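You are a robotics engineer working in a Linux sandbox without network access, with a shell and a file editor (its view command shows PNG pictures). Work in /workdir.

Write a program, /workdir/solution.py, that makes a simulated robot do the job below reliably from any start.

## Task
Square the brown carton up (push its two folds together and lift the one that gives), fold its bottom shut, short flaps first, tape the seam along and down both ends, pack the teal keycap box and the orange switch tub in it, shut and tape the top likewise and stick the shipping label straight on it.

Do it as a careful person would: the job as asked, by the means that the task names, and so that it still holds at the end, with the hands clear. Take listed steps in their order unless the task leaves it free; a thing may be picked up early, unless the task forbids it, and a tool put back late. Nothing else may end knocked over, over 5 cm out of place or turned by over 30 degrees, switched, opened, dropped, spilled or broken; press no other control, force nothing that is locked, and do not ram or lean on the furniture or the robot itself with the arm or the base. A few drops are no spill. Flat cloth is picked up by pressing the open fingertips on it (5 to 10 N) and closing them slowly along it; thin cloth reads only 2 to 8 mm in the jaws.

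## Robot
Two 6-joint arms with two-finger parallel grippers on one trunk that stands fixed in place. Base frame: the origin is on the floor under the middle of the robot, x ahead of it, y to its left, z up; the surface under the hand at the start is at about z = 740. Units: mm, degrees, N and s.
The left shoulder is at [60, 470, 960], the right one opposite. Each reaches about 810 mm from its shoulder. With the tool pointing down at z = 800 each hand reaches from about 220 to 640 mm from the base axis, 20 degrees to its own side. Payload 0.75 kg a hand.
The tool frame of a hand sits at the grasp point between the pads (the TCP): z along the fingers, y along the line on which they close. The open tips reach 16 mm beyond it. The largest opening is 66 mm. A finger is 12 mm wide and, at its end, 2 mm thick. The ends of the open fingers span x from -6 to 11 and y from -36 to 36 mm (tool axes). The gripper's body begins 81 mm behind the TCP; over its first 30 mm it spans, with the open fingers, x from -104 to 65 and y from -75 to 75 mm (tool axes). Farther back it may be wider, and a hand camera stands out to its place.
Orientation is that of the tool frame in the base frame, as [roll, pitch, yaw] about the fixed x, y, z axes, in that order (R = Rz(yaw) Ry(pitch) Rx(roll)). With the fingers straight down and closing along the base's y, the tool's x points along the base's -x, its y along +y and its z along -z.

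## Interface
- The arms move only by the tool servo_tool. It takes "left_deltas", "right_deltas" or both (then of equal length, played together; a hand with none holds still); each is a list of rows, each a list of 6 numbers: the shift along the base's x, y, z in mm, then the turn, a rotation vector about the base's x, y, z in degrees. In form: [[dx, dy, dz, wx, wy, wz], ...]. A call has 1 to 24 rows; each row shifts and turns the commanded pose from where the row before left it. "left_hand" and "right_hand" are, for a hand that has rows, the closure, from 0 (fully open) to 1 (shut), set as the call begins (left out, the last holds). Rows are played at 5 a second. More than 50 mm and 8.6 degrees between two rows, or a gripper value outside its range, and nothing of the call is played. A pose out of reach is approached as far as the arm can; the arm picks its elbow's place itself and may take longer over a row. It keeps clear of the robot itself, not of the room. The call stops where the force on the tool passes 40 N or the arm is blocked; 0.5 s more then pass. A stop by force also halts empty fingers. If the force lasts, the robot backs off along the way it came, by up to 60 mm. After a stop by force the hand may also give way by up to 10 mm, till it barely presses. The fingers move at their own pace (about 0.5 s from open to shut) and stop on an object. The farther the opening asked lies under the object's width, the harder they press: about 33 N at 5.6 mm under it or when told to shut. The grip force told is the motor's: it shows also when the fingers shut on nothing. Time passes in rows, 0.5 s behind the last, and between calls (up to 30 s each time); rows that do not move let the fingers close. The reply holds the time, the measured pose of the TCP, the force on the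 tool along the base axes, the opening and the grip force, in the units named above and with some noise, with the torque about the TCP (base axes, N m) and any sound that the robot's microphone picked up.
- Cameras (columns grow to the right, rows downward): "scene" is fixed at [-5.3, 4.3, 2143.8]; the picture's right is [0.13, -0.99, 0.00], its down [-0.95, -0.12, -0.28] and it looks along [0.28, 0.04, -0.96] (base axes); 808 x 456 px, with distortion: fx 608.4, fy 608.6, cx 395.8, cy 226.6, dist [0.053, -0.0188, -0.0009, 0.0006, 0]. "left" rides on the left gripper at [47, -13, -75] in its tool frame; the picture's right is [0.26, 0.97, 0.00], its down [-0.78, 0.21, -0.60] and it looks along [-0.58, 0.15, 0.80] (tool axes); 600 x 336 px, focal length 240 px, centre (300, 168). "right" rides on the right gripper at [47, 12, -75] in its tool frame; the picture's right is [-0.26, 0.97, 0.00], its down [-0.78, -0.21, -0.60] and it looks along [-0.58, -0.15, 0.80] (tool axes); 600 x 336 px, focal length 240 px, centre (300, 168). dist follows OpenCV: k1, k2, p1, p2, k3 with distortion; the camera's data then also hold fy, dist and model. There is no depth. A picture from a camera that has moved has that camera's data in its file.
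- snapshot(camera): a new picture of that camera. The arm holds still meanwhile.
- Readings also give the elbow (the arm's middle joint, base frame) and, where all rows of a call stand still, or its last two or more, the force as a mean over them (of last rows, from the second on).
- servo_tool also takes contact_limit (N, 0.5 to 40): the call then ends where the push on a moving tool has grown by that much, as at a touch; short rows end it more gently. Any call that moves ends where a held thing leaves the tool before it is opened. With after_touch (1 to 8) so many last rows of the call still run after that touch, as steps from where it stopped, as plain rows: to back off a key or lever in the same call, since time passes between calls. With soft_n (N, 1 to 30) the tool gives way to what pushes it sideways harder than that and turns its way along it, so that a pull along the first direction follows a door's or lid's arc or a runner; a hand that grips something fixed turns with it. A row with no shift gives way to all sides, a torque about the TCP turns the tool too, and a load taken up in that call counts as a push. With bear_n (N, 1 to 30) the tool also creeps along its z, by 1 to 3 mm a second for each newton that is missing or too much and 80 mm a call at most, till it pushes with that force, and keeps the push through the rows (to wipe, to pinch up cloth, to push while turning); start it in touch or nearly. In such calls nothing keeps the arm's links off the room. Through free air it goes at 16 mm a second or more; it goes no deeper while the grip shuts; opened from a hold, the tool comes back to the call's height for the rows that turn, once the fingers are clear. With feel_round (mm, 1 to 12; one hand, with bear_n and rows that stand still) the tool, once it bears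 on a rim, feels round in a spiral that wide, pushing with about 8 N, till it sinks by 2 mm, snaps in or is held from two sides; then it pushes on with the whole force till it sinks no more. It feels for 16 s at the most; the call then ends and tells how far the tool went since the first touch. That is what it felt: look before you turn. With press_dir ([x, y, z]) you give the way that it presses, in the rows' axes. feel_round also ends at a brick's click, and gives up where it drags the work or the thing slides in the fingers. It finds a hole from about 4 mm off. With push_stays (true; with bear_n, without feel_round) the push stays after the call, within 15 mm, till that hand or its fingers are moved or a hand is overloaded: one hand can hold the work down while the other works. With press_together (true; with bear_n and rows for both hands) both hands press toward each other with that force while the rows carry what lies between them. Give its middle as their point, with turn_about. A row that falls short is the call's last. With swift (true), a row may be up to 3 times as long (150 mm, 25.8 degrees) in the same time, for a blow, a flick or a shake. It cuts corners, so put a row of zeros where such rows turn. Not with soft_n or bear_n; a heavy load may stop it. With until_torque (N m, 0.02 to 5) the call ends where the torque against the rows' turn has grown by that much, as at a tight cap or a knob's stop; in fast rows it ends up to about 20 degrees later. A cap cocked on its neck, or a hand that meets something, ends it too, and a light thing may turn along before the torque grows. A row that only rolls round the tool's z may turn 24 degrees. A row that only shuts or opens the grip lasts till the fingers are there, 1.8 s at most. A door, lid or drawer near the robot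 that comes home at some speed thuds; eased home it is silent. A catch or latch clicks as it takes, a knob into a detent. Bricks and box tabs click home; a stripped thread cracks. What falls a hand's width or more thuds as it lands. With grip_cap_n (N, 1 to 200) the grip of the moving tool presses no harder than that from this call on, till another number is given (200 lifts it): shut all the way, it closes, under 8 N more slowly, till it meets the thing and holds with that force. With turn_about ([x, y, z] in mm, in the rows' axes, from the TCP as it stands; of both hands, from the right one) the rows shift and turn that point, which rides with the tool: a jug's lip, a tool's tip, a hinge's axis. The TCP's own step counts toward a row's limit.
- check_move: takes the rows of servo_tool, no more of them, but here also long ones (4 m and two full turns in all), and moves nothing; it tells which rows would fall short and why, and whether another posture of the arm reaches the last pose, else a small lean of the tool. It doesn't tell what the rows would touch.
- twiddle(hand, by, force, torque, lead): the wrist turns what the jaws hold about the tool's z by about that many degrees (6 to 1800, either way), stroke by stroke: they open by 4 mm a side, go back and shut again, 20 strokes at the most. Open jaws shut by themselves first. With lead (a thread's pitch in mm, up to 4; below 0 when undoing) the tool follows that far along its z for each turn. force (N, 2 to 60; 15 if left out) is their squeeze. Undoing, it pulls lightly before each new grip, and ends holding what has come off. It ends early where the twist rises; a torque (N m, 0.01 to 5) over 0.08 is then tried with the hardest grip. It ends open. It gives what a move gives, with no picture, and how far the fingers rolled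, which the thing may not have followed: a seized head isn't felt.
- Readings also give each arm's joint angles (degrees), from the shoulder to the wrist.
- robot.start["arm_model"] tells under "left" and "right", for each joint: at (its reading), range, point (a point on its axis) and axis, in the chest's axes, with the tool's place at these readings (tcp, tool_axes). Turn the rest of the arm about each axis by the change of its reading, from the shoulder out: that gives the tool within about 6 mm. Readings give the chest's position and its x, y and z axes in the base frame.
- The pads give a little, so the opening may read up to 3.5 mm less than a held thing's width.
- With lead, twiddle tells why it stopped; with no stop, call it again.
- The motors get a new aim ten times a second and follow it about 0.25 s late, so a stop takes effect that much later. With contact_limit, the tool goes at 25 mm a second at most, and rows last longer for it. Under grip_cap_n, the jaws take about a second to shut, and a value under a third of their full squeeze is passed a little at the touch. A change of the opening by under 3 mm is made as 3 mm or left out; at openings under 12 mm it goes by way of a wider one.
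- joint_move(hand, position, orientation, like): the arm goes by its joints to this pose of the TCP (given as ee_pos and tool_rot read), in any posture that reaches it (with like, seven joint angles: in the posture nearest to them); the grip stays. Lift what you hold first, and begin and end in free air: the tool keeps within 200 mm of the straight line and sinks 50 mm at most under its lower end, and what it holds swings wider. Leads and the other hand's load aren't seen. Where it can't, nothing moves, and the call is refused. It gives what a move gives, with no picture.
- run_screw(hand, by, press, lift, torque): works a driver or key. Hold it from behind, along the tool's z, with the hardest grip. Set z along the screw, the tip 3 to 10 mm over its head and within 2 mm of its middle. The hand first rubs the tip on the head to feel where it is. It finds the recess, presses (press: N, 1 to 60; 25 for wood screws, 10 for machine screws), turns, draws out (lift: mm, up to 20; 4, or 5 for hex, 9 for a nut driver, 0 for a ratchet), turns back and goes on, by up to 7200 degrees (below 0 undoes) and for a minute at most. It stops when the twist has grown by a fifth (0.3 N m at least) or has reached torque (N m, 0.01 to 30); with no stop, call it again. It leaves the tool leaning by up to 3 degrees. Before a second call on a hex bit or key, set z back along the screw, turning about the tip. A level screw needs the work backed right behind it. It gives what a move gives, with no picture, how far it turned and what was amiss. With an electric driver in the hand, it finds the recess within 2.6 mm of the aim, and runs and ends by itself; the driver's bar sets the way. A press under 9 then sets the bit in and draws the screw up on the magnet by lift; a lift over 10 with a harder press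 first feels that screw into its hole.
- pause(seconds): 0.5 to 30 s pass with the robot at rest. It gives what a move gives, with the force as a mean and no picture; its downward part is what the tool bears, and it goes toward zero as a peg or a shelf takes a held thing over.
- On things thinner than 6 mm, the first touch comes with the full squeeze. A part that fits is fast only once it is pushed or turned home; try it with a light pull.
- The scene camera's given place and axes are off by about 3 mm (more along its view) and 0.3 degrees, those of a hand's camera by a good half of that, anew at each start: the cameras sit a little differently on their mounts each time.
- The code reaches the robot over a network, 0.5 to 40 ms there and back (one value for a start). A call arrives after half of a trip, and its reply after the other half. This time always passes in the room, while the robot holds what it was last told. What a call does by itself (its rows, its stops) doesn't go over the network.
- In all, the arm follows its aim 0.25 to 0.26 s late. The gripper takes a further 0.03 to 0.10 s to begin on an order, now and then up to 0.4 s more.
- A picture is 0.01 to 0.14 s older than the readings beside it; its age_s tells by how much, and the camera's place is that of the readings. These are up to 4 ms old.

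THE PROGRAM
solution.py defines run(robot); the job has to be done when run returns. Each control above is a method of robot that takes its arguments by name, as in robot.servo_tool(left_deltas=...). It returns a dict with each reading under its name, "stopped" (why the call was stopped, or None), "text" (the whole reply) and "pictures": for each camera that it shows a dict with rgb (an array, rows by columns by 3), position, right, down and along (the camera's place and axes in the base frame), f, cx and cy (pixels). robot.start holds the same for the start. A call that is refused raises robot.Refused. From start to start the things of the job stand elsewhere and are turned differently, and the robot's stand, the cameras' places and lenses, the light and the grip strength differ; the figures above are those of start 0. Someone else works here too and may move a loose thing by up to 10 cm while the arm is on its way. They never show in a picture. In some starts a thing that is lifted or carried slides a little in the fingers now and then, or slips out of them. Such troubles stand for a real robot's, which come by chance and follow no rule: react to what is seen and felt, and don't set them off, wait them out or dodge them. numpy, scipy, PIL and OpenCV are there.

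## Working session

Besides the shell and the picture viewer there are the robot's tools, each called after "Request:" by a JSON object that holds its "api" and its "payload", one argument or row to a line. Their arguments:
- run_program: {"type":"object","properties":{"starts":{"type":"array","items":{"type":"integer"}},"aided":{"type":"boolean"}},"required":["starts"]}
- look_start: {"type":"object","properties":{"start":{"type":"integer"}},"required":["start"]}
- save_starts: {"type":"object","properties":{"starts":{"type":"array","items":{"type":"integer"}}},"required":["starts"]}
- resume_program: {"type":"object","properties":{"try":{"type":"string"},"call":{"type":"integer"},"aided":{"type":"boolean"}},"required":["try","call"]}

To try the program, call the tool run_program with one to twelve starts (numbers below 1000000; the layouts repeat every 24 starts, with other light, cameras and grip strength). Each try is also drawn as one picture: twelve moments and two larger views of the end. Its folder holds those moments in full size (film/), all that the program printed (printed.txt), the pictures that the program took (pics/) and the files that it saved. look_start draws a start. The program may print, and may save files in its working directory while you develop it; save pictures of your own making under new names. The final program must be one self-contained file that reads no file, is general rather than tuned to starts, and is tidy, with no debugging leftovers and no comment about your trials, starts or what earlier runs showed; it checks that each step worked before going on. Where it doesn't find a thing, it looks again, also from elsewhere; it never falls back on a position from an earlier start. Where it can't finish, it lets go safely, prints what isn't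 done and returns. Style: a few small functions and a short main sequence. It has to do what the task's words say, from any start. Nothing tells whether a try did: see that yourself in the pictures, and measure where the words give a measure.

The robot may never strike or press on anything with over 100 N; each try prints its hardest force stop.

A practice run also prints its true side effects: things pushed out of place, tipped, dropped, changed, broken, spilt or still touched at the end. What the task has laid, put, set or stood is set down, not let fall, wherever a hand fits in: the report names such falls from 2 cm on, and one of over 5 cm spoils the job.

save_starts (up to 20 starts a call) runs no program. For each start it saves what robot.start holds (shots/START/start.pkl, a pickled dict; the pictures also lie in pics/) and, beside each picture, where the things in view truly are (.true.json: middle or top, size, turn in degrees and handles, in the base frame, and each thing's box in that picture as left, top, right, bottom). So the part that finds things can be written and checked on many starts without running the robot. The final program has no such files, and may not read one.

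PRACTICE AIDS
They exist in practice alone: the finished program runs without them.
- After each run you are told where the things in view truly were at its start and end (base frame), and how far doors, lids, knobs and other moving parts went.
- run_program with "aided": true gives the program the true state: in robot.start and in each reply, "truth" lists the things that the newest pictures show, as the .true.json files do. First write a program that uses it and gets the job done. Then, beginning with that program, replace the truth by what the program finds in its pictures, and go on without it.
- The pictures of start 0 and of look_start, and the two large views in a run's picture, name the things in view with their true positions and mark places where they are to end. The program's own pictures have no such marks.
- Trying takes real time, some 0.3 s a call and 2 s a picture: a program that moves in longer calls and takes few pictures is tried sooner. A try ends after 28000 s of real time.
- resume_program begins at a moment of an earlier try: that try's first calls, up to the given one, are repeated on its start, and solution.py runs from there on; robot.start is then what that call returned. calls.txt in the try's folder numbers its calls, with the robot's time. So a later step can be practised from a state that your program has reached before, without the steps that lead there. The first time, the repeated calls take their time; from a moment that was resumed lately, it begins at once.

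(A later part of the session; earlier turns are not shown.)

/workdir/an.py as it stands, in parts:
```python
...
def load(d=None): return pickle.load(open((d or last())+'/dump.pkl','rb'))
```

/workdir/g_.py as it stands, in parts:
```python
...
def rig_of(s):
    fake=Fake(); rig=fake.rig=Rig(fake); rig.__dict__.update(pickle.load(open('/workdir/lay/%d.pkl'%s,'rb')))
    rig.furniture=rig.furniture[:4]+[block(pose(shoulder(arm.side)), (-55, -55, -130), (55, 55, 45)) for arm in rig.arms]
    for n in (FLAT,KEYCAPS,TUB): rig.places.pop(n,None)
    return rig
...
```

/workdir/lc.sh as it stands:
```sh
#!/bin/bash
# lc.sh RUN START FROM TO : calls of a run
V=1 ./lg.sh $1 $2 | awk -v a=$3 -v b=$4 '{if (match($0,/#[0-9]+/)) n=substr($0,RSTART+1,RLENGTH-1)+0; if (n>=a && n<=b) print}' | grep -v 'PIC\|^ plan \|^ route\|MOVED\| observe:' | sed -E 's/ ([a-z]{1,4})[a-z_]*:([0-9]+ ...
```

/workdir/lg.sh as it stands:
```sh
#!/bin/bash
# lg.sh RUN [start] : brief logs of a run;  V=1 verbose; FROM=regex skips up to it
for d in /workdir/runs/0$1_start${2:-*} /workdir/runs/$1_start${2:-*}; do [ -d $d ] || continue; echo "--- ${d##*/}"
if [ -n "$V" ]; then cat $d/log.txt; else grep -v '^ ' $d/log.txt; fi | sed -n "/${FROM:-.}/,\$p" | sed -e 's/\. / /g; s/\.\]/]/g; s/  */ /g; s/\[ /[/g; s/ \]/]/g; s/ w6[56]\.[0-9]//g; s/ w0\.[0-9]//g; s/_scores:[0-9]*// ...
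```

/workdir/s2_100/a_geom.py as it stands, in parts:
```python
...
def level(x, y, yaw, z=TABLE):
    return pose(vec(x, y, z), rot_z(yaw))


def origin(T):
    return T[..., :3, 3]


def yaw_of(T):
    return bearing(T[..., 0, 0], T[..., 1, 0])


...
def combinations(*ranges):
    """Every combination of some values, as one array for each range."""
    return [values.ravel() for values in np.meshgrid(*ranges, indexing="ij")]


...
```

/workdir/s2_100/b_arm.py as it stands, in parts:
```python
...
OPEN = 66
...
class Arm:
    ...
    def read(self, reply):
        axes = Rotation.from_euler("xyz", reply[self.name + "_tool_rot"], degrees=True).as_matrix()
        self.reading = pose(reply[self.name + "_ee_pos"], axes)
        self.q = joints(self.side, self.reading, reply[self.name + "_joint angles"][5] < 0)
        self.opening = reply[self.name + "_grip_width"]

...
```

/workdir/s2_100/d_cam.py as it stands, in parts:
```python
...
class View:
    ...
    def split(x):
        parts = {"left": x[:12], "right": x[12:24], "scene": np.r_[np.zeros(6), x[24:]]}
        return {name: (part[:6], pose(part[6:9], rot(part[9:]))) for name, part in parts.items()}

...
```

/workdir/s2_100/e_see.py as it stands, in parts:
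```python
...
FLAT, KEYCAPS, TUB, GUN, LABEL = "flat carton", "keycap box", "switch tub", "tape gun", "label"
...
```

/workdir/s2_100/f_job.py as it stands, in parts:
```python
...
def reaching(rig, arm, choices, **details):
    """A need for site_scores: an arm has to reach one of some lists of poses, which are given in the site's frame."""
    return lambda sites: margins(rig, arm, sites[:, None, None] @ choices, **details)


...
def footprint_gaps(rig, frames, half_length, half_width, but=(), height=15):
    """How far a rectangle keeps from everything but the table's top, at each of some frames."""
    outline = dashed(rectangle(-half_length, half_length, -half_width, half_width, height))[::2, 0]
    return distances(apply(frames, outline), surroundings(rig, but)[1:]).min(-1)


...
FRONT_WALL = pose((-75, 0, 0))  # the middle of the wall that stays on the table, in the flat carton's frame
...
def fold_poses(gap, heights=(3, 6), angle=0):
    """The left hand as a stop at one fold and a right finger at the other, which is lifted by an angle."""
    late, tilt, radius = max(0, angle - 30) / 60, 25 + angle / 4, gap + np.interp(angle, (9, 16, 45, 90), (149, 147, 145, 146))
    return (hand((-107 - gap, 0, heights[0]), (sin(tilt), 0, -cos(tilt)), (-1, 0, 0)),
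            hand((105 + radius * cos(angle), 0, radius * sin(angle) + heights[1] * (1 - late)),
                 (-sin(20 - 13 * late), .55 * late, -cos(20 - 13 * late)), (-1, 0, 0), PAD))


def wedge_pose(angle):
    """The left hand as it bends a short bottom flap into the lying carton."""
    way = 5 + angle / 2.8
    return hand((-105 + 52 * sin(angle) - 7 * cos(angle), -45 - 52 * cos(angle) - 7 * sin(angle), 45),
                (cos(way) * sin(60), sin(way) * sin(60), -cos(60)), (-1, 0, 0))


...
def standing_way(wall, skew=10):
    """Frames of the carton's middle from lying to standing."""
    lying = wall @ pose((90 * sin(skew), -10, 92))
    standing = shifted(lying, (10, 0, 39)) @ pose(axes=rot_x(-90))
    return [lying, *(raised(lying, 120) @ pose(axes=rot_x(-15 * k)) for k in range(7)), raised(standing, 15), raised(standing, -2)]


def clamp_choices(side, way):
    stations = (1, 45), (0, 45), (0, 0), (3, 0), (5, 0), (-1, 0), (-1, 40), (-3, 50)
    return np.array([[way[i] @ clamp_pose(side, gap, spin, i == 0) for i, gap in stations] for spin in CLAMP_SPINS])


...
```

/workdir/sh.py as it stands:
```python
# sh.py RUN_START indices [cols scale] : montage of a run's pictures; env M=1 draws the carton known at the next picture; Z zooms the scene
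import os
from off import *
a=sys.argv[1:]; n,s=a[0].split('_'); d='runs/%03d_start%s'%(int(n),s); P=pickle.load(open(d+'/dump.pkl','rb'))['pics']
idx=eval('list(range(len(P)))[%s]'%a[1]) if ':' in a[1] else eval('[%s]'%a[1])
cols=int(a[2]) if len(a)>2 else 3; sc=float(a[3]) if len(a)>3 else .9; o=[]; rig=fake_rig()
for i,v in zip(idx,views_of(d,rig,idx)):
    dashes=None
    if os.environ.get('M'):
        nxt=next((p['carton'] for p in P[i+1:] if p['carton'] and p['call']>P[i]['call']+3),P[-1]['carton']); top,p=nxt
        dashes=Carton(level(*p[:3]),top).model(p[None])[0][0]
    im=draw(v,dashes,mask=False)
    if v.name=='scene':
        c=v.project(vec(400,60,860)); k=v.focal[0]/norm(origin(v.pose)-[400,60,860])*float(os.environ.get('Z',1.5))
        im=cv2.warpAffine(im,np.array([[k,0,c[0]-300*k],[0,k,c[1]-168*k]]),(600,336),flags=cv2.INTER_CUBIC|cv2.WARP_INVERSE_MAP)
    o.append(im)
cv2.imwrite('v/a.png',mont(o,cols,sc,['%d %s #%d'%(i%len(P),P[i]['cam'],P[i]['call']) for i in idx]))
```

```bash
cd /workdir; W=170 ./lc.sh 100 17 806 826; W=170 ./lc.sh 100 17 845 852;  W=170 ./lc.sh 100 17 918 926; python3 sh.py 100_17 141:147 3 0.8
```

```text
 #806 take2167 r[567 4 847] e[1 2 2] F[-6 -4 3] w22.0 C337,86,46 btf=90 bw=91 ftf=90 ltf=90 lw=88 rtf=90 rw=88
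 #807 take2167 r[566 1 842] e[-1 -1 -3] F[9 6 -5] w22.0 C337,86,46 btf=90 bw=91 ftf=90 ltf=90 lw=88 rtf=90 rw=88
 #808 take2167 r[568 2 846] e[2 -1 1] F[0 0 -3] w22.0 C337,86,46 btf=90 bw=91 ftf=90 ltf=90 lw=88 rtf=90 rw=88
 #809 take2168 r[585 36 833] e[6 -3 10] F[-10 -9 6] w21.7 C337,86,46 btf=90 bw=91 ftf=90 ltf=90 lw=88 rtf=90 rw=88
 #810 take2169 r[585 37 832] e[6 -2 10] F[1 -2 8] w21.3 C337,86,46 btf=90 bw=91 ftf=90 ltf=90 lw=88 rtf=90 rw=88
 #811 take2169 r[585 37 832] e[6 -2 10] F[-6 -8 9] w21.3 C337,86,46 btf=90 bw=91 ftf=90 ltf=90 lw=88 rtf=90 rw=88
 #812 take2169 r[585 37 832] e[6 -2 9] F[9 1 9] w20.6 C337,86,46 btf=90 bw=91 ftf=90 ltf=90 lw=88 rtf=90 rw=88
 #813 take2170 r[581 37 822] e[1 -2 -1] F[5 0 5] C337,86,46 btf=90 bw=91 ftf=90 ltf=90 lw=88 rtf=90 rw=88
 #814 take2173 r[556 45 831] e[3 24 -71] F[10 8 -6] C337,86,46 btf=90 bw=91 ftf=90 ltf=90 lw=88 rtf=90 rw=88
 #815 take2173 r[550 40 852] e[-3 19 -51] F[9 7 -4] C337,86,46 btf=90 bw=91 ftf=90 ltf=90 lw=88 rtf=90 rw=88
 #816 take2173 r[544 35 873] e[-9 14 -30] F[9 7 -5] C337,86,46 btf=90 bw=91 ftf=90 ltf=90 lw=88 rtf=90 rw=88
 #817 take2173 r[539 31 889] e[-15 10 -14] F[9 8 -4] C337,86,46 btf=90 bw=91 ftf=90 ltf=90 lw=88 rtf=90 rw=88
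 #818 hove1149 r[388 19 946] e[-4 0 1] F[-4 -5 2] C337,86,46 btf=90 bw=91 ftf=90 ltf=90 lw=88 rtf=90 rw=88
 #819 view1015 l[371 203 1091] e[1 -1 6] F[-2 0 -1] C337,86,46 btf=90 bw=91 ftf=90 ltf=90 lw=88 rtf=90 rw=88
 #820 view1015 C337,86,46 btf=90 bw=91 ftf=90 ltf=90 lw=88 rtf=90 rw=88
carton #822 P144 q0.24 [398 34 48 0 90 90 90 90] 
 #823 meas2180 l[412 167 1059] e[0 -1 1] F[-9 3 -2] C337,86,46 btf=90 bw=91 ftf=90 ltf=90 lw=88 rtf=90 rw=88
 #824 meas2180 C337,86,46 btf=90 bw=91 ftf=90 ltf=90 lw=88 rtf=90 rw=88
label in hand [5.9 -1.4 -9.5 3 -13.4] 0.15
TROUBLE stick_label the label does not show in the fingers #826 [('lay_label', 2209), ('measure_label', 2192)]
find label m0.90 q0.47 [599 92] 35 err [-0.1 1.3] 0.2
plan take2163 r 0
 #846 take2165 r[567 0 885] e[0 -2 0] F[1 0 2] w22.4 C337,86,46 btf=90 bw=91 ftf=90 ltf=90 lw=88 rtf=90 rw=88
 #847 take2166 r[566 1 845] e[-1 -2 0] F[0 0 2] w22.4 C337,86,46 btf=90 bw=91 ftf=90 ltf=90 lw=88 rtf=90 rw=88
 #848 take2167 r[567 4 846] e[0 1 1] F[-9 -6 2] w22.4 C337,86,46 btf=90 bw=91 ftf=90 ltf=90 lw=88 rtf=90 rw=88
 #849 take2167 r[565 3 843] e[-2 1 -2] F[1 1 2] w22.4 C337,86,46 btf=90 bw=91 ftf=90 ltf=90 lw=88 rtf=90 rw=88
 #850 take2167 r[565 3 842] e[-2 0 -3] F[8 7 -5] w22.4 C337,86,46 btf=90 bw=91 ftf=90 ltf=90 lw=88 rtf=90 rw=88
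 #851 take2168 r[580 31 825] e[1 -8 3] F[8 6 -4] w22.4 STOP stopped in row 8 (right hand): the force on the tool passed its limit at 40 N (the readings are from af
TROUBLE stick_label a move fell short: stopped in row 8 (right hand): the force on the tool passed its limit at 40 #851 [('stick_label', 2242), ('take_label', 2168)]
 #852 with1057 l[369 204 1085] e[0 0 0] F[3 0 1] C337,86,46 btf=90 bw=91 ftf=90 ltf=90 lw=88 rtf=90 rw=88
 #918 take2167 r[566 18 850] e[0 2 1] F[-8 -5 3] w22.0 C337,86,46 btf=90 bw=91 ftf=90 ltf=90 lw=88 rtf=90 rw=88
 #919 take2167 r[565 15 847] e[-1 -1 -3] F[9 5 -5] w22.0 C337,86,46 btf=90 bw=91 ftf=90 ltf=90 lw=88 rtf=90 rw=88
 #920 take2168 r[589 43 831] e[3 -4 7] F[-20 -19 11] w22.4 C337,86,46 btf=90 bw=91 ftf=90 ltf=90 lw=88 rtf=90 rw=88
 #921 take2169 r[591 45 831] e[5 -2 7] F[-14 -15 10] w22.0 C337,86,46 btf=90 bw=91 ftf=90 ltf=90 lw=88 rtf=90 rw=88
 #922 take2169 r[591 45 830] e[5 -2 6] F[-1 -7 14] w21.3 C337,86,46 btf=90 bw=91 ftf=90 ltf=90 lw=88 rtf=90 rw=88
 #923 take2169 r[590 44 830] e[4 -3 6] F[-9 -10 10] w21.0 C337,86,46 btf=90 bw=91 ftf=90 ltf=90 lw=88 rtf=90 rw=88
 #924 take2170 r[581 51 821] e[-5 5 -3] F[1 -2 7] w1.4 C337,86,46 btf=90 bw=91 ftf=90 ltf=90 lw=88 rtf=90 rw=88
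 #925 take2173 r[566 51 827] e[5 23 -76] F[-4 -2 0] STOP stopped in row 4 (right hand): the held thing left the tool; the commanded pose is now the measured one C3
TROUBLE stick_label a move fell short: stopped in row 4 (right hand): the held thing left the tool #925 [('stick_label', 2242), ('take_label', 2173)]
 #926 with1057 l[370 204 1085] e[1 0 0] F[1 0 1] C337,86,46 btf=90 bw=91 ftf=90 ltf=90 lw=88 rtf=90 rw=88
```

View /workdir/v/a.png

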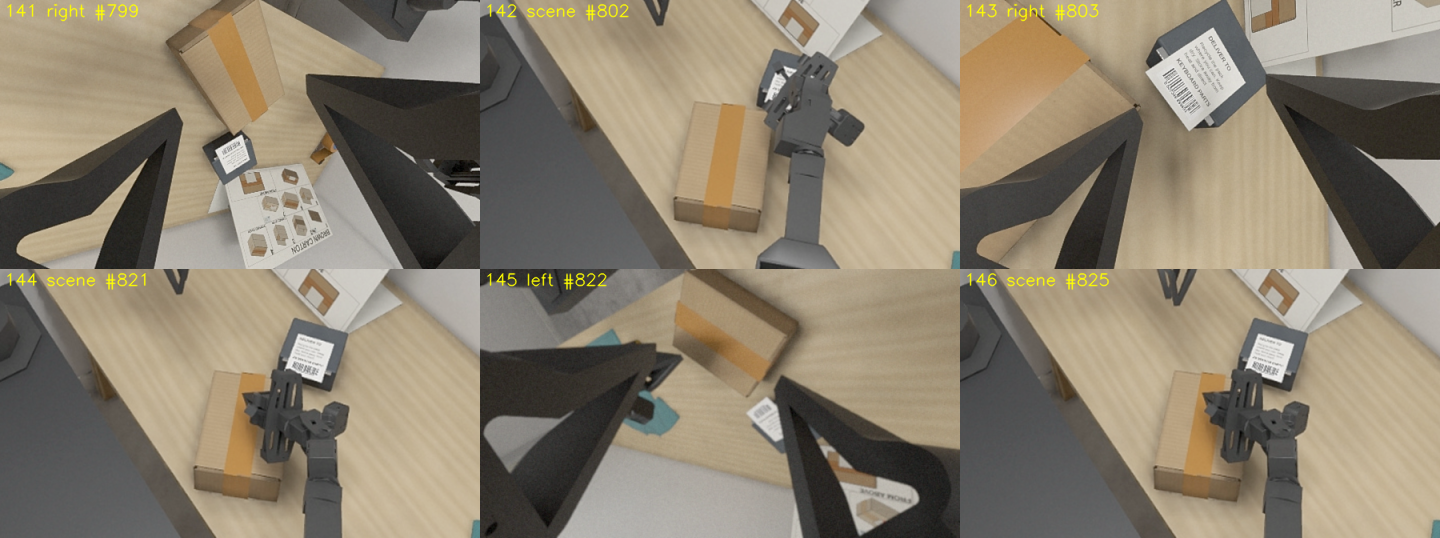

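```bash
cd /workdir; grep -n "fold miss\|gain" runs/100_start13/log.txt | head -3; W=150 ./lc.sh 100 13 196 222 | cut -c1-150; ls runs/100_start13/pics | sed -n '60,110p' | grep png | tr '\n' ' '
```

```text
227:fold miss [2.  2.4] span 374.6
231:fold miss [-0.6  0.4] span 374.4
233:fold miss [-0.3  0.4] span 361.0
 #196 push1399 l[347 288 757] e[0 -3 -1] F[1 19 2] r[286 -47 770] e[-5 -2 -26] F[-1 -15 -7] bw=177
 #197 push1399 l[346 286 756] e[-2 -5 -2] F[0 19 3] r[285 -48 772] e[-6 -3 -24] F[-1 -17 -7] bw=176
 #198 push1399 l[346 285 756] e[-2 -5 -2] F[3 19 3] r[286 -49 778] e[-5 -4 -18] F[-1 -16 -5] bw=174 lw=5
 #199 push1399 l[346 285 756] e[-2 -5 -2] F[3 17 3] r[286 -48 783] e[-5 -3 -13] F[-1 -18 -5] bw=173 lw=7
 #200 push1399 l[346 285 756] e[-2 -5 -2] F[3 17 2] r[286 -48 789] e[-5 -3 -7] F[-1 -17 -5] bw=170 lw=9
 #201 push1400 l[346 285 757] e[-2 -6 -1] F[3 15 3] r[286 -47 793] e[-8 -20 -48] F[-2 -16 -8] bw=169 lw=10
 #202 push1400 l[346 286 757] e[-2 -5 0] F[0 13 5] r[286 -46 799] e[-8 -19 -42] F[-1 -16 -9] bbf=4 bw=171 lw=8
 #203 push1400 l[346 287 758] e[-2 -5 0] F[1 13 7] r[286 -46 803] e[-8 -19 -38] F[-3 -16 -11] bbf=6 bw=172 lw=8
 #204 push1400 l[346 287 758] e[-2 -4 0] F[1 13 8] r[286 -46 806] e[-8 -18 -35] F[-3 -17 -12] bbf=7 bw=172 fbf=3 lw=7
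 #205 push1400 l[346 287 759] e[-2 -4 1] F[0 10 9] r[285 -44 811] e[-9 -17 -30] F[-3 -16 -13] bbf=9 bw=173 fbf=4 lbf=-3 lw=6
 #206 push1400 l[346 288 759] e[-2 -3 1] F[-1 8 9] r[286 -43 816] e[-8 -16 -26] F[-4 -16 -14] bbf=9 bw=173 fbf=4 lbf=-4 lw=6
gain 0.5
 #207 push1405 l[343 283 759] e[-4 -6 0] F[-2 2 0] r[288 -41 775] e[-3 5 3] F[0 1 8] bw=178
 #208 push1406 l[350 302 759] e[0 -1 -1] F[5 -2 -4] r[290 -63 770] e[2 -3 -5] F[4 5 -4] bw=178
 #209 push1386 l[348 303 767] e[-2 0 -2] F[4 -2 -5] r[291 -65 776] e[3 -5 -6] F[3 3 -4] bw=178
 #210 push1388 l[346 297 757] e[-2 1 -1] F[-3 2 3] r[292 -56 769] e[3 -3 -4] F[-3 -6 4] bw=178
fold miss [-0.7 1.1] span 377.1
 #211 push1388 l[347 288 758] e[-1 -1 -1] F[-3 5 3] r[289 -48 770] e[-1 -1 -3] F[-4 -10 3] bw=178
fold miss [-1.4 0.5] span 361.5
 #212 push1388 l[349 287 758] e[1 -3 -1] F[3 21 6] r[288 -47 769] e[-3 -1 -4] F[-6 -25 6] bw=178
fold miss [-1.2 0.8] span 360.4
 #213 push1399 l[349 286 758] e[1 -4 -1] F[1 20 3] r[287 -48 769] e[-4 -3 -27] F[0 -15 -5] bw=178
 #214 push1399 l[346 286 757] e[-2 -4 -2] F[1 18 2] r[285 -49 772] e[-6 -4 -24] F[0 -15 -7] bw=177
 #215 push1399 l[346 286 757] e[-2 -4 -2] F[2 17 2] r[286 -48 777] e[-5 -3 -19] F[-1 -16 -6] bw=175 lw=4
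 #216 push1399 l[346 285 756] e[-2 -5 -2] F[2 17 3] r[285 -49 783] e[-5 -4 -13] F[-1 -18 -5] bw=173 lw=6
 #217 push1399 l[347 285 756] e[-1 -5 -2] F[5 17 2] r[286 -48 788] e[-5 -3 -8] F[-2 -17 -4] bw=171 lw=9
 #218 push1400 l[346 286 757] e[-2 -6 -1] F[1 15 3] r[286 -47 793] e[-8 -20 -48] F[-3 -18 -6] bw=169 lw=10
 #219 push1400 l[346 286 758] e[-2 -6 0] F[2 14 4] r[286 -47 799] e[-8 -19 -42] F[-2 -17 -9] bw=170 lw=9
 #220 push1400 l[346 286 759] e[-2 -5 1] F[1 11 5] r[286 -46 803] e[-8 -18 -38] F[-3 -16 -10] bbf=5 bw=171 lw=8
 #221 push1400 l[346 287 759] e[-2 -4 1] F[-1 10 7] r[285 -45 806] e[-9 -18 -35] F[-2 -15 -12] bbf=7 bw=172 fbf=3 lw=8
 #222 push1400 l[346 287 759] e[-2 -4 2] F[0 11 8] r[285 -44 810] e[-9 -17 -31] F[-4 -16 -14] bbf=9 bw=172 fbf=3 lw=7
110_left.png 134_scene.png 135_right.png 160_scene.png 161_left.png 174_scene.png 175_left.png 186_scene.png 187_left.png 198_scene.png 199_left.png 210_scene.png 211_left.png 321_scene.png 322_left.png 336_scene.png 337_left.png 347_scene.png 348_left.png 358_scene.png 359_left.png 396_scene.png 397_left.png 398_right.png 402_scene.png 403_left.png 
```

View /workdir/runs/100_start13/film.png

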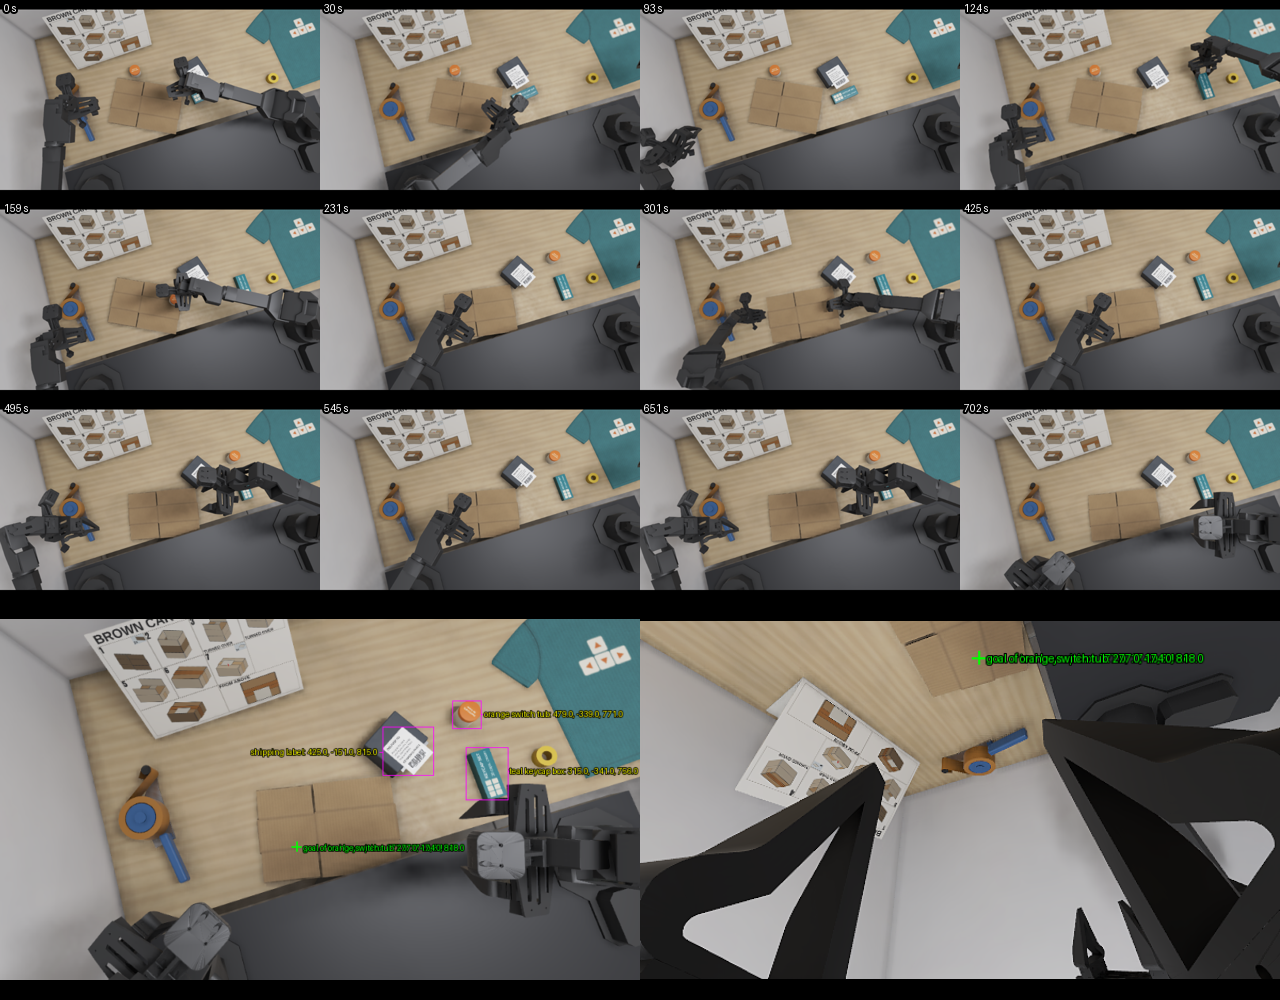

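```bash
cd /workdir; cat dry.py | head -80; cat g_.py; grep -n "LABEL:" -A4 s2/e_see.py | cut -c1-220
```

```text
# dry run of the job on a kinematic stand-in: dry.py [-v] starts...
import sys,os,pickle,glob,types,time,traceback
src=''.join(open(f).read() for f in sorted(glob.glob('/workdir/s2/[a-z]_*.py'))); exec(compile(src,'solution.py','exec'))
V='-v' in sys.argv; SAG=SAG*0; PLAY=PLAY*0; PLAY_BY_LOAD=PLAY_BY_LOAD*0
def log(*a):
    s=' '.join(map(str,a))
    if V or not s.startswith((' ','fold miss','gain','cut')): print('   ',s)
class Fake:
    Refused=ZeroDivisionError
    def __init__(s): s.start=pickle.load(open('/workdir/shots/0/start.pkl','rb')); s.worst={}
    def reply(s):
        r=dict(stopped=None,text='heard: rip snap\n')
        for a in s.rig.arms:
            T=s.T[a.name]; r[a.name+'_ee_pos']=origin(T); r[a.name+'_tool_rot']=Rotation.from_matrix(T[:3,:3]).as_euler('xyz',True); r[a.name+'_grip_width']=max(s.o[a.name],2.4)
            r[a.name+'_joint angles']=[0]*5+[a.aim[4],0]
        return r
    def pause(s,**k): return s.reply()
    def joint_move(s,hand,position,orientation,like): s.T[hand]=pose(position,Rotation.from_euler('xyz',orientation,True).as_matrix()); r=s.reply(); r[hand+'_joint angles'][5]=like[5]; return r
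    def servo_tool(s,**k):
        D.calls+=1; P={}
        for a in s.rig.arms:
            s.o[a.name]=OPEN*(1-k[a.name+'_hand']) if a.name+'_hand' in k else s.o[a.name]; P[a]=[]
            for row in k.get(a.name+'_deltas',[]): s.T[a.name]=stepped(s.T[a.name],np.array(row)); P[a].append(s.T[a.name])
        r=s.reply()
        for a in s.rig.arms: a.read(r)
        for a,Ts in P.items():
            if not Ts: continue
            q=a.joints(np.array(Ts)); sp=np.r_[hand_spheres(a,s.o[a.name])[16:],a.held]
            sets={'furn%d'%i:[b] for i,b in enumerate(s.rig.furniture)}; sets.update({n:[block(T,*b) for b in THINGS[n].boxes] for n,T in s.rig.places.items()})
            sets['arm']=arm_blocks(s.rig.other(a))
            for n,B in sets.items():
                g=gaps(a,q[-1:] if n=='arm' else q,sp,B).min()
                if g<3 and not (n=='furn0' and len(a.held)): key=(where2(),a.name[0],n); s.worst[key]=min(s.worst.get(key,99),round(g))
            if room(q).min()<2: s.worst[(where2(),a.name[0],'room')]=round(room(q).min())
        return r
def where2():
    f=inspect.currentframe().f_back.f_back
    while f.f_code.co_name in SKIP: f=f.f_back
    return f.f_code.co_name
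def note(*a): pass
def stage(*a,**k): pass
tape_note=find_note=check_grip=note
def check_tape(rig): rig.carton.flaps[:]=90
carton_note=note
def votes(*a): return np.ones(99)
def label_on_carton(rig):
    D.lab=not getattr(D,"lab",0); return None if D.lab else raised(rig.carton.frame@LABEL_GOALS[0],-77)
gun_note=note
def fit(v,m,g,*a): return np.array(g,float)*0,1
def fit_gun(*a): return GUN_GRASP,1
def View(*a): return None
def find(rig,views,name,*a,**k): return rig.places[name]
def _fitted(self,*a): return self,1
Carton.fitted=_fitted
def dry(s):
    fake=Fake(); rig=fake.rig=Rig(fake); fs=sorted(glob.glob('/workdir/lay/%d.pkl'%s)); rig.__dict__.update(pickle.load(open(fs[-1],'rb')))
    rig.furniture=rig.furniture[:4]+[block(pose(shoulder(arm.side)), (-55, -55, -130), (55, 55, 45)) for arm in rig.arms]
    fake.T={a.name:forward(a.side,PARKED[a.name]) for a in rig.arms}; fake.o={a.name:66 for a in rig.arms}
    for a in rig.arms: a.aim=PARKED[a.name]; a.read(fake.reply()); a.command=a.reading
    D.calls=0; t=time.time(); print('start',s,'edge',rig.edge)
    for step in STEPS[1:LAST]:
        try: step(rig)
        except Failed as e: trouble_note(step,e); break
    print('    calls',D.calls,'MB',__import__('resource').getrusage(0).ru_maxrss//1024,'cpu',round(time.time()-t),' '.join('%s/%s/%s:%d'%(*k,v) for k,v in fake.worst.items()))
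    return rig
if __name__=='__main__':
    LAST=int(os.environ.get('LAST',99))
    for s in sys.argv[1:]:
        if s!='-v': dry(int(s))
import sys; sys.argv=['x']
exec(open('dry.py').read().split("if __name__")[0])
def rig_of(s):
    fake=Fake(); rig=fake.rig=Rig(fake); rig.__dict__.update(pickle.load(open('/workdir/lay/%d.pkl'%s,'rb')))
    rig.furniture=rig.furniture[:4]+[block(pose(shoulder(arm.side)), (-55, -55, -130), (55, 55, 45)) for arm in rig.arms]
    for n in (FLAT,KEYCAPS,TUB): rig.places.pop(n,None)
    return rig
if __name__=='__main__':
  for s in (4,3,6):
    rig=rig_of(s); print('start',s,'edge',rig.edge, 'label',origin(rig.places[LABEL]).round())
    for far in (60,68):
      ST=np.array([gun_pose(*at) for at in ((-135, -46, -4), (-95,-46,-4),(-98, 28, -4), (40, 12, 8), (130, 0, far), (130, -50, far), (100,-50,far), (150, -50, 35))])
      sites=level(*combinations(np.arange(max(rig.edge+90,300),440,15),range(-60,200,20),range(25,91,5)))
      L=[margins(rig,rig.left,sites[:,None]@raised(ST,top)@GUN_GRASP,held=in_tool(GUN_GRASP,GUN_SHAPE),opening=22) for top in (UPRIGHT,UPSIDE_DOWN)]
      ok=np.minimum(*L)>-5; S=sites[ok]
      R=[margins(rig,rig.right,S[:,None,None]@np.stack([raised(holding_poses(), top + up) for up in (0, 60)], 1),opening=OPEN).max(1) for top in (UPRIGHT,UPSIDE_DOWN)]
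      gap=footprint_gaps(rig,S,109,79)
      sc=np.min([L[0][ok],L[1][ok],*R,gap-10],0)
      for yaw in range(25,91,5):
        m=np.abs(yaw_of(S)-yaw)<1
        if m.any(): i=np.where(m)[0][sc[m].argmax()]; print(' far',far,'yaw',yaw,origin(S[i])[:2],[round(v[i]) for v in (L[0][ok],L[1][ok],*R,gap)], 'n>8',(sc[m]>8).sum())
117:    LABEL: Thing(["white"], [rectangle(-50, 50, -38, 38, 75)], [], [rectangle(-26, 92, -60, 60, 75)],
118-                 [((-26, -60, 0), (92, 60, 75)), ((-50, -38, 72), (-26, 38, 75))])}
119-
120-
121-def balance(rig, views):
```

```bash
cd /workdir; sed -n 400,600p s2/f_job.py
```

```text
    wall = push_folds(rig)
    wedge_open(rig, wall)
    rig.carton = LyingCarton(wall, UPSIDE_DOWN, 6, (50, 0, 0, 0))
    observe(rig, skew=15)
    del rig.places[FLAT]


def stand_up(rig):
    """Take the lying carton between both hands and stand it bottom up."""
    carton = rig.carton
    if not isinstance(carton, LyingCarton):
        return
    lying, *_, standing = way = standing_way(raised(carton.frame, -carton.top), carton.skew)
    spins = {arm: CLAMP_SPINS[best_of(rig, arm, clamp_choices(arm.side, way), (), OPEN, cost=6 * np.abs(sin(CLAMP_SPINS)))]
             for arm in rig.arms}

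    def both(frame, gap, push=0):
        return {arm: pushing(frame, clamp_pose(arm.side, gap, spins[arm], frame is lying), arm.side * push, 0, 0) for arm in rig.arms}

    travel(rig, poses_of(both(way[1], 45)), OPEN)
    rig.move(both(lying, 45))
    rig.follow(together([both(lying, 0), both(lying, 0, 9)]), step=8)
    rig.carton = Carton(standing @ pose((0, 0, -17), rot_x(90) @ rot_z(180)), UPSIDE_DOWN, carton.skew, carton.flaps)
    rig.follow(together([both(frame, 0, 9) for frame in way[1:-1]]), step=15, turn=6, batch=12)
    rig.follow(together([both(standing, 0, 9), both(raised(standing, 2), 6)]), step=5)
    rig.follow(together([both(raised(standing, 5), 40), both(way[-3], 50)]), step=15)
    try:
        observe(rig, skew=15)
    except Failed:
        rig.carton = carton
        raise


# ---------------------------------------------------------------- moving the standing carton

def crampedness(rig, sites, half_length=109):
    return np.maximum(25 - np.minimum(footprint_gaps(rig, sites, half_length, 79), origin(sites)[:, 0] - rig.edge - 65), 0)


def swivel(rig, way):
    """Draw the open carton along a way by a long flap."""
    arm, carton = rig.left, rig.carton
    which = RIGHT if carton.flaps[LEFT] > 25 else LEFT
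    flap = inverse(carton.frame) @ carton.flap(which, carton.flaps[which])
    pinches = [flap @ pose((0, 0, FLAP - 35), rot_x(tilt) @ aim(-UP, (spin, 0, 0))) for spin in (1, -1) for tilt in (-20, 0, 20)]
    choices = [[way[0] @ pinch @ pose((0, 0, -70)), *(way @ pinch), way[-1] @ pinch @ pose((0, 0, -70))] for pinch in pinches]
    above, *path, away = best_poses(rig, arm, choices, (), 40)
    travel(rig, {arm: above}, 40)
    rig.move({arm: path[0]}, step=15)
    rig.grip({arm: 0})
    rig.follow({arm: path[1:]}, step=12)
    rig.grip({arm: 30})
    rig.move({arm: away})


def corner_pose(side, end, turn, spin, tilt, gap=0, up=0):
    """An open hand astride one of the carton's upright edges, in the frame of the top."""
    inward = bearing(-end * side, -side)
    between = vec(109 * end * side, 79 * side, up - 30) + rot_z(inward - end * turn) @ (33, 0, 0)
    facing = rot_z(inward + end * turn)
    return tip_at(between - facing @ (4 + gap, 0, 0), facing @ rot_y(180 - tilt) @ rot_z(spin))


def slide_shut(rig, way):
    """Slide the shut carton along a way, with two opposite corners in the open hands."""
    stations = (0, 24, 80), (0, 24), (0,), (len(way) // 2,), (-1,), (-1, 24), (-1, 24, 80)

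    def best_hold(arm, end):
        holds = list(itertools.product([end], (19, 8, 26), (0, 180), (35, 45, 55)))
        choices = np.array([[way[i] @ corner_pose(arm.side, *hold, *off) for i, *off in stations] for hold in holds])
        scores = margins(rig, arm, choices, (), OPEN) - np.abs(np.array(holds)[:, 1] - 19) / 3
        return scores.max(), holds[scores.argmax()]

    best = max(({arm: best_hold(arm, end) for arm in rig.arms} for end in (1, -1)), key=lambda pair: min(pair.values()))

    def both(frame, *off, push=0):
        poses = {arm: frame @ corner_pose(arm.side, *hold, *off) for arm, (_, hold) in best.items()}
        return {arm: (T, push * unit(origin(poses[rig.other(arm)]) - origin(T))) for arm, T in poses.items()}

    travel(rig, poses_of(both(way[0], 24, 80)), OPEN)
    rig.follow(together([both(way[0], 24), both(way[0], 10)]), step=15)
    rig.follow(together([both(frame, push=2.5) for frame in way]), step=8, turn=3, batch=12)
    rig.follow(together([both(way[-1], 24), both(way[-1], 24, 80)]), step=12)


def bring(rig, move, scores_at, yaws):
    """Move the carton until it stands about as well as it can."""
    for attempt in range(5):
        carton = rig.carton
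        site = better_site(rig, scores_at, raised(carton.frame, -carton.top), np.arange(max(rig.edge + 100, 320), 440, 12),
                           range(-40, 150, 15), yaws, tolerance=5 + 2 * attempt)
        if site is None:
            return
        move(rig, stepped(carton.frame, difference(carton.frame, raised(site, carton.top)) * np.linspace(0, 1, 6)[:, None]))
        rig.carton = Carton(site, carton.top, carton.skew, carton.flaps)
        observe(rig, skew=abs(carton.skew) + 5)
    raise Failed("the carton does not go where it is needed")


# ---------------------------------------------------------------- folding the flaps

LED = 49  # the angle to which the right long flap is led over the short ones


def sprung(angle):
    """The angle to which a flap springs back from an angle that it was creased to."""
    return np.sign(angle) * np.clip(0.6 * abs(angle) - 7, 0, 70)


def push_along(rig, paths):
    """Lead hands along their paths a little at a time, and give up where they are held back."""
    for first in range(0, len(next(iter(paths.values()))), 2):
        rig.follow({arm: path[first:first + 2] for arm, path in paths.items()}, step=10)
        if max(norm(origin(arm.pose) - origin(arm.target)) for arm in paths) > 24:
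            raise Failed("a flap is stuck")


class Stroke:
    """A plan for a fingertip that pushes a flap to an angle.

    holds are choices for the hand's pose about that fingertip, and force is the push on the flap, outward."""
    opening = 0

    def __init__(self, rig, arm, flap, end, holds, force, obstacles):
        self.arm, self.carton, self.flap, self.holds, self.force = arm, rig.carton, flap, holds, force
        self.begin, self.end = min(rig.carton.flaps[flap], 50), end
        choices = [self.spot(angle) for angle in np.linspace(self.begin, end, 4)] + [self.start(), self.release()[-1]]
        self.holds = holds[best_of(rig, arm, np.stack(choices, 1), [obstacles] * 5, self.opening)]

    def spot(self, angle, off=0, up=0):
        point = self.touch(angle) - (off * np.sign(self.force), 0, 0)
        return shifted(self.holds, apply(self.carton.flap(self.flap, angle), point) + up * UP)

    def start(self):
        return self.spot(self.begin, 20, 50)

    def bend(self):
        return [(self.spot(angle), self.carton.flap(self.flap, angle)[:3, 0] * self.force * min(1, i / 2))
                for i, angle in enumerate(np.linspace(self.begin, self.end, 10))]

    def release(self):
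        angles = np.linspace(self.end, sprung(self.end), 4)[1:]
        return [self.spot(angle, 6 if self.end > 100 else 20) for angle in angles] + [self.spot(angles[-1], 20, 50)]


class Tucking(Stroke):
    """Folds a short flap into the carton."""

    def __init__(self, rig, arm, flap):
        super().__init__(rig, arm, flap, 110, tip_at(0, leaning(10, 20, 28, 36)), -4, own_half(rig.carton, flap))

    def touch(self, angle):
        return vec(4 + max(0, 45 - angle) / 5, 0, 57)


class Wedging(Stroke):
    """Folds the far short flap in between the long walls, which keeps them square, with the inner finger of the open hand.

    The outer finger ends behind the wall, as a stop against the other hand's push."""
    opening = OPEN

    def __init__(self, rig):
        super().__init__(rig, rig.left, FAR, 110, straddles(rig.carton, FAR, (5, 12, 20), range(-20, 21, 5)), -4, own_half(rig.carton, FAR))

    def touch(self, angle):
        return vec(2 + max(0, 30 - angle) / 4, 0, 57 / sin(max(angle, 90)))


class Spreading(Stroke):
    """Bends a long flap outward."""

    def __init__(self, rig, arm, flap):
        super().__init__(rig, arm, flap, -85, tip_at(0, leaning(10, 20, 28)), 4, own_half(rig.carton, flap))

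    def touch(self, angle):
        return vec(-4, 0, 56)


class Shutting(Stroke):
    """Folds a long flap in with the inner finger of the open hand. The outer one ends beside the wall, as a stop."""
    opening = OPEN

    def __init__(self, rig, arm, end):
        flap = LEFT if arm is rig.left else RIGHT
        super().__init__(rig, arm, flap, end, straddles(rig.carton, flap, [20], range(-30, 31, 10)), -5, arm_blocks(rig.other(arm)))

    def touch(self, angle):
        return vec(3 + max(0, -angle) / 3, -30 * self.arm.side, 56)


def own_half(carton, flap):
    """What a hand at a flap has to keep clear of: the neighbouring walls and flaps, and the other hand's half of the carton."""
    return carton.blocks(range(1 - flap % 2, 8, 2)) + [block(carton.flap(flap, 0), (-400, -180, 0), ((-107, -68)[flap % 2], 180, 400))]


def straddles(carton, flap, tilts, leans):
    """Poses of an open hand about its inner fingertip, with the outer one lower and beyond the hinge of a flap."""
    return np.array([tip_at(0, carton.flap(flap, 0)[:3, :3] @ rot_y(tilt) @ aim(-UP, (spin, 0, 0)) @ rot_y(lean), PAD * (1, spin, 1))
                     for spin in (1, -1) for tilt in tilts for lean in leans])
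```

```bash
cd /workdir; ls lay; python3 - <<'E'
import pickle,glob,json,numpy as np
for s in range(24):
    f=glob.glob(f'/workdir/shots/{s}/pics/*scene*.true.json')
    if not f: print(s,'none'); continue
    t=json.load(open(f[0]))
    if s==0: print(str(t)[:1200])
    things=t['things'] if isinstance(t,dict) else t
    print(s,'; '.join(f"{x['name'].split()[-1]} {np.int32(x.get('middle',x.get('top'))[:2])} {x.get('turn')}" for x in things if any(k in x['name'] for k in ('label','carton','gun','feeder'))))
E
python3 - <<'E'
import cv2,numpy as np
im=cv2.imread('/workdir/runs/100_start13/pics/135_right.png'); im2=cv2.imread('/workdir/runs/100_start13/pics/398_right.png'); im3=cv2.imread('/workdir/runs/100_start13/pics/211_left.png');im4=cv2.imread('/workdir/runs/100_start13/pics/199_left.png')
cv2.imwrite('/workdir/v/a.png',np.vstack([np.hstack([im,im2]),np.hstack([im3,im4])]))
E
```

```text
0.pkl
1.pkl
13.pkl
17.pkl
2.pkl
21.pkl
3.pkl
4.pkl
5.pkl
6.pkl
8.pkl
{'time_s': 0.0, 'things': [{'name': 'teal keycap box', 'centre': [318.0, -242.0, 756.0], 'size': [130.0, 50.0, 32.0], 'yaw': 125.0, 'tilt': 0, 'foot_top_z': [740.0, 772.0], 'box': [491, 257, 550, 299]}, {'name': 'brown carton inside', 'top': [330.0, 211.0, 818.0], 'size': [198.0, 138.0], 'yaw': -69.0}, {'name': 'orange switch tub', 'centre': [425.0, -81.0, 771.0], 'size': [54.0, 54.0, 62.0], 'yaw': -147.0, 'tilt': 0, 'foot_top_z': [740.0, 802.0], 'box': [446, 207, 468, 235]}, {'name': 'shipping label', 'centre': [541.0, -128.0, 815.0], 'size': [76.0, 100.0, 0.0], 'yaw': -92.0, 'tilt': 0, 'foot_top_z': [814.0, 816.0], 'box': [484, 151, 504, 188]}, {'name': 'brown carton left wall', 'centre': [357.0, 254.0, 748.0], 'moves': 'turns', 'axis': [-0.94, -0.35, 0.0], 'pivot': [383.0, 183.0, 749.0], 'now': 2.0, 'shut_open':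 [90.0, 0.0], 'box': [280, 210, 349, 257]}, {'name': 'brown carton back bottom flap', 'centre': [342.0, 56.0, 751.0], 'handles': [[326.0, 13.0, 751.0]], 'moves': 'turns', 'axis': [0.35, -0.94, 0.0], 'pivot': [378.0, 69.0, 751.0], 'now': 0.0, 'shut_open': [90.0, 0.0], 'box': [350, 226, 442, 274]}, {'name': 'brown carton left bottom flap', 'centre': [282.0, 225.0, 748.0], 'Traceback (most recent call last):
  File "<stdin>", line 8, in <module>
  File "<stdin>", line 8, in <genexpr>
TypeError: 'NoneType' object is not subscriptable
```

View /workdir/v/a.png

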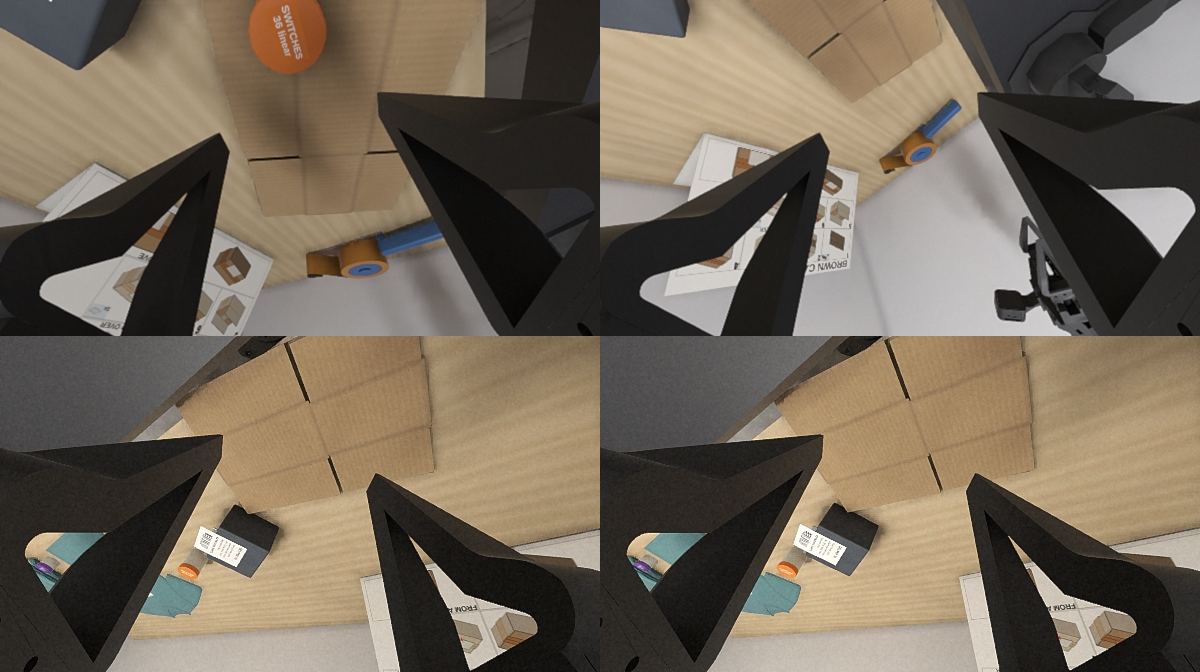

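```bash
cd /workdir; ls shots | tr '\n' ' '; python3 - <<'E'
import pickle,glob,json,numpy as np
for s in range(24):
    f=glob.glob(f'/workdir/shots/{s}/pics/*scene*.true.json')
    if not f: print(s,'none'); continue
    t=json.load(open(f[0]))['things']
    print(s,'; '.join(f"{x['name'].split()[-1]} {np.int32(x.get('centre',x.get('top'))[:2])} {x.get('yaw')}" for x in t if any(k in x['name'] for k in ('label','inside','gun','feeder'))))
E
cat > t_sq.py <<'E'
exec(open('g_.py').read().split("if __name__=='__main__':\n  for")[0])
for s in (13,21):
    rig=rig_of(s); print('start',s,'edge',rig.edge,'label',origin(rig.places[LABEL]).round(),yaw_of(rig.places[LABEL]).round())
    def need(arm, choices, opening): return reaching(rig, arm, np.array(choices), opening=opening, but=[FLAT])
    needs = [need(rig.left, [FRONT_WALL @ [fold_poses(16, (12, 0))[0], wedge_pose(0), wedge_pose(115)]], 0),
             need(rig.right, [FRONT_WALL @ [fold_poses(16, (0, 12))[1], fold_poses(0, angle=90)[1]]], OPEN)]
    needs += [need(arm, clamp_choices(arm.side, standing_way(FRONT_WALL)), OPEN) for arm in rig.arms]
    for yaw in (-84,-92,-100,-108,-116,-124):
        sites=level(*combinations(np.arange(rig.edge+60,470,15),range(40,300,15),[yaw]))
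        M=np.array([n(sites).max(1) for n in needs]); gap=footprint_gaps(rig,sites,181,120,[FLAT])
        sc=np.minimum(M.min(0),gap)
        for i in np.argsort(-sc)[:3]: print(yaw,origin(sites[i])[:2],M[:,i].round(),'gap',gap[i].round())
E
python3 t_sq.py
```

```text
0 1 10 11 12 13 14 15 16 17 18 19 2 20 21 22 23 24 25 3 4 48 49 5 6 7 8 9 0 inside [330 211] -69.0; label [ 541 -128] -92.0; feeder [ 574 -129] -92.0; gun [443 502] 17.0
1 inside [343 175] -52.0; label [ 561 -129] -72.0; feeder [ 592 -118] -72.0
2 inside [590 319] -174.0; label [ 604 -105] -90.0; gun [480 489] 10.0; feeder [ 637 -105] -90.0
3 inside [390 281] -114.0; label [599  20] -110.0; gun [448 527] 15.0; feeder [630   9] -110.0
4 inside [414 258] -54.0; label [ 634 -122] -101.0; gun [504 537] 11.0
5 inside [442 386] -120.0; label [546  20] -103.0; gun [438 599] 14.0; feeder [578  13] -103.0
6 inside [302 359] -73.0; label [556  65] -102.0; feeder [589  58] -102.0; gun [419 613] 11.0
7 inside [406 270] -90.0; label [ 554 -105] -90.0; gun [430 489] 10.0; feeder [ 587 -105] -90.0
8 inside [409 113] 14.0; label [580 -97] -91.0; feeder [613 -97] -91.0
9 inside [472 248] -95.0; label [ 604 -105] -90.0; feeder [ 637 -105] -90.0
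10 inside [455 277] 8.0; label [569  70] -71.0; feeder [600  81] -71.0; gun [467 554] 2.0
11 inside [339 173] -59.0; label [555 -90] -74.0; feeder [587 -81] -74.0; gun [443 512] 11.0
12 inside [409 263] -78.0; label [601 -49] -109.0; feeder [632 -60] -109.0; gun [514 509] -2.0
13 inside [373 253] -117.0; label [ 427 -118] -75.0; feeder [ 459 -110] -75.0; gun [426 514] 10.0
14 inside [342 279] -74.0; label [571  -1] -82.0; feeder [604   3] -82.0; gun [461 559] 19.0
15 inside [406 270] -90.0; label [ 554 -105] -90.0; gun [430 489] 10.0; feeder [ 587 -105] -90.0
16 inside [403 291] -98.0; label [ 642 -112] -105.0; gun [481 506] 9.0
17 inside [487 404] -116.0; label [597  91] -55.0; feeder [624 110] -55.0; gun [526 642] 1.0
18 inside [525 336] -169.0; label [593  57] -125.0; feeder [620  38] -125.0; gun [529 584] 17.0
19 inside [560 311] 177.0; label [ 604 -105] -90.0; gun [480 489] 10.0; feeder [ 637 -105] -90.0
20 inside [456 270] -90.0; label [ 604 -105] -90.0; gun [480 489] 10.0
21 inside [318 178] -104.0; label [ 496 -121] -106.0; gun [428 496] 15.0; feeder [ 528 -130] -106.0
22 inside [407 190] -3.0; label [ 550 -112] -56.0; feeder [577 -93] -56.0; gun [490 500] 0.0
23 inside [507 315] -99.0; label [617 -42] -88.0; gun [481 548] 8.0
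start 13 edge 194.0 label [ 425. -119.  740.] 14.0
-84 [254.  40.] [-999.   17.   -5.   10.] gap -59.0
-84 [254.  55.] [-999.   17.   -5.   10.] gap -59.0
-84 [254.  70.] [-999.   18.   -5.   10.] gap -59.0
-92 [329. 115.] [-11.   2.  -3.  -8.] gap -15.0
-92 [344. 100.] [-12.  11.  11. -11.] gap -15.0
-92 [359. 100.] [ -3.  -6.   6. -16.] gap -15.0
-100 [314. 100.] [12. 18. 11. 10.] gap -12.0
-100 [314.  85.] [12. 17. 11. 10.] gap -14.0
-100 [344.  55.] [14. 17. 11. 10.] gap -15.0
-108 [359.  70.] [15. 15. 11. 10.] gap -15.0
-108 [374.  70.] [15.  6. 11.  6.] gap -15.0
-108 [374.  40.] [15. 12. 11.  5.] gap -15.0
-116 [404.  40.] [ 16.   3.  11. -12.] gap -15.0
-116 [389.  40.] [16.  6. 11. -0.] gap -15.0
-116 [374.  55.] [16.  3. 11. -9.] gap -15.0
-124 [359.  40.] [ 16.  -2.   9. -40.] gap -17.0
-124 [329.  55.] [ 16. -13.  11. -49.] gap -47.0
-124 [329.  40.] [ 16. -13.  11. -49.] gap -47.0
start 21 edge 198.0 label [ 496. -121.  740.] -17.0
-84 [258.  40.] [-999.   17.   -4.   11.] gap -55.0
-84 [258.  55.] [-999.   18.   -4.   11.] gap -55.0
-84 [258.  70.] [-999.   18.   -4.   11.] gap -55.0
-92 [393.  55.] [-13.  18.  11.  -4.] gap -15.0
-92 [393.  70.] [-13.  18.   2.  -0.] gap -15.0
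-92 [378.  85.] [ -3.  18. -14.  10.] gap -15.0
-100 [333.  55.] [ 5. 17. 11. 11.] gap 8.0
-100 [333.  40.] [ 2. 15. 11. 11.] gap 8.0
-100 [348.  40.] [ 2. 17. 11. 11.] gap 21.0
-108 [393.  40.] [10. 17. 11. 11.] gap 1.0
-108 [378.  40.] [ 0. 14. 11. 11.] gap 15.0
-108 [393.  55.] [-2. 18. 11. 11.] gap 5.0
-116 [393.  40.] [16.  7. 11.  4.] gap 10.0
-116 [378.  40.] [15.  3. 11. -3.] gap 16.0
-116 [408.  40.] [16.  7. 11. 10.] gap -4.0
-124 [363.  40.] [ 16.  -2.   7. -36.] gap -13.0
-124 [333.  55.] [ 16.  -9.  11. -49.] gap -43.0
-124 [333.  40.] [ 16.  -9.  11. -49.] gap -43.0
```

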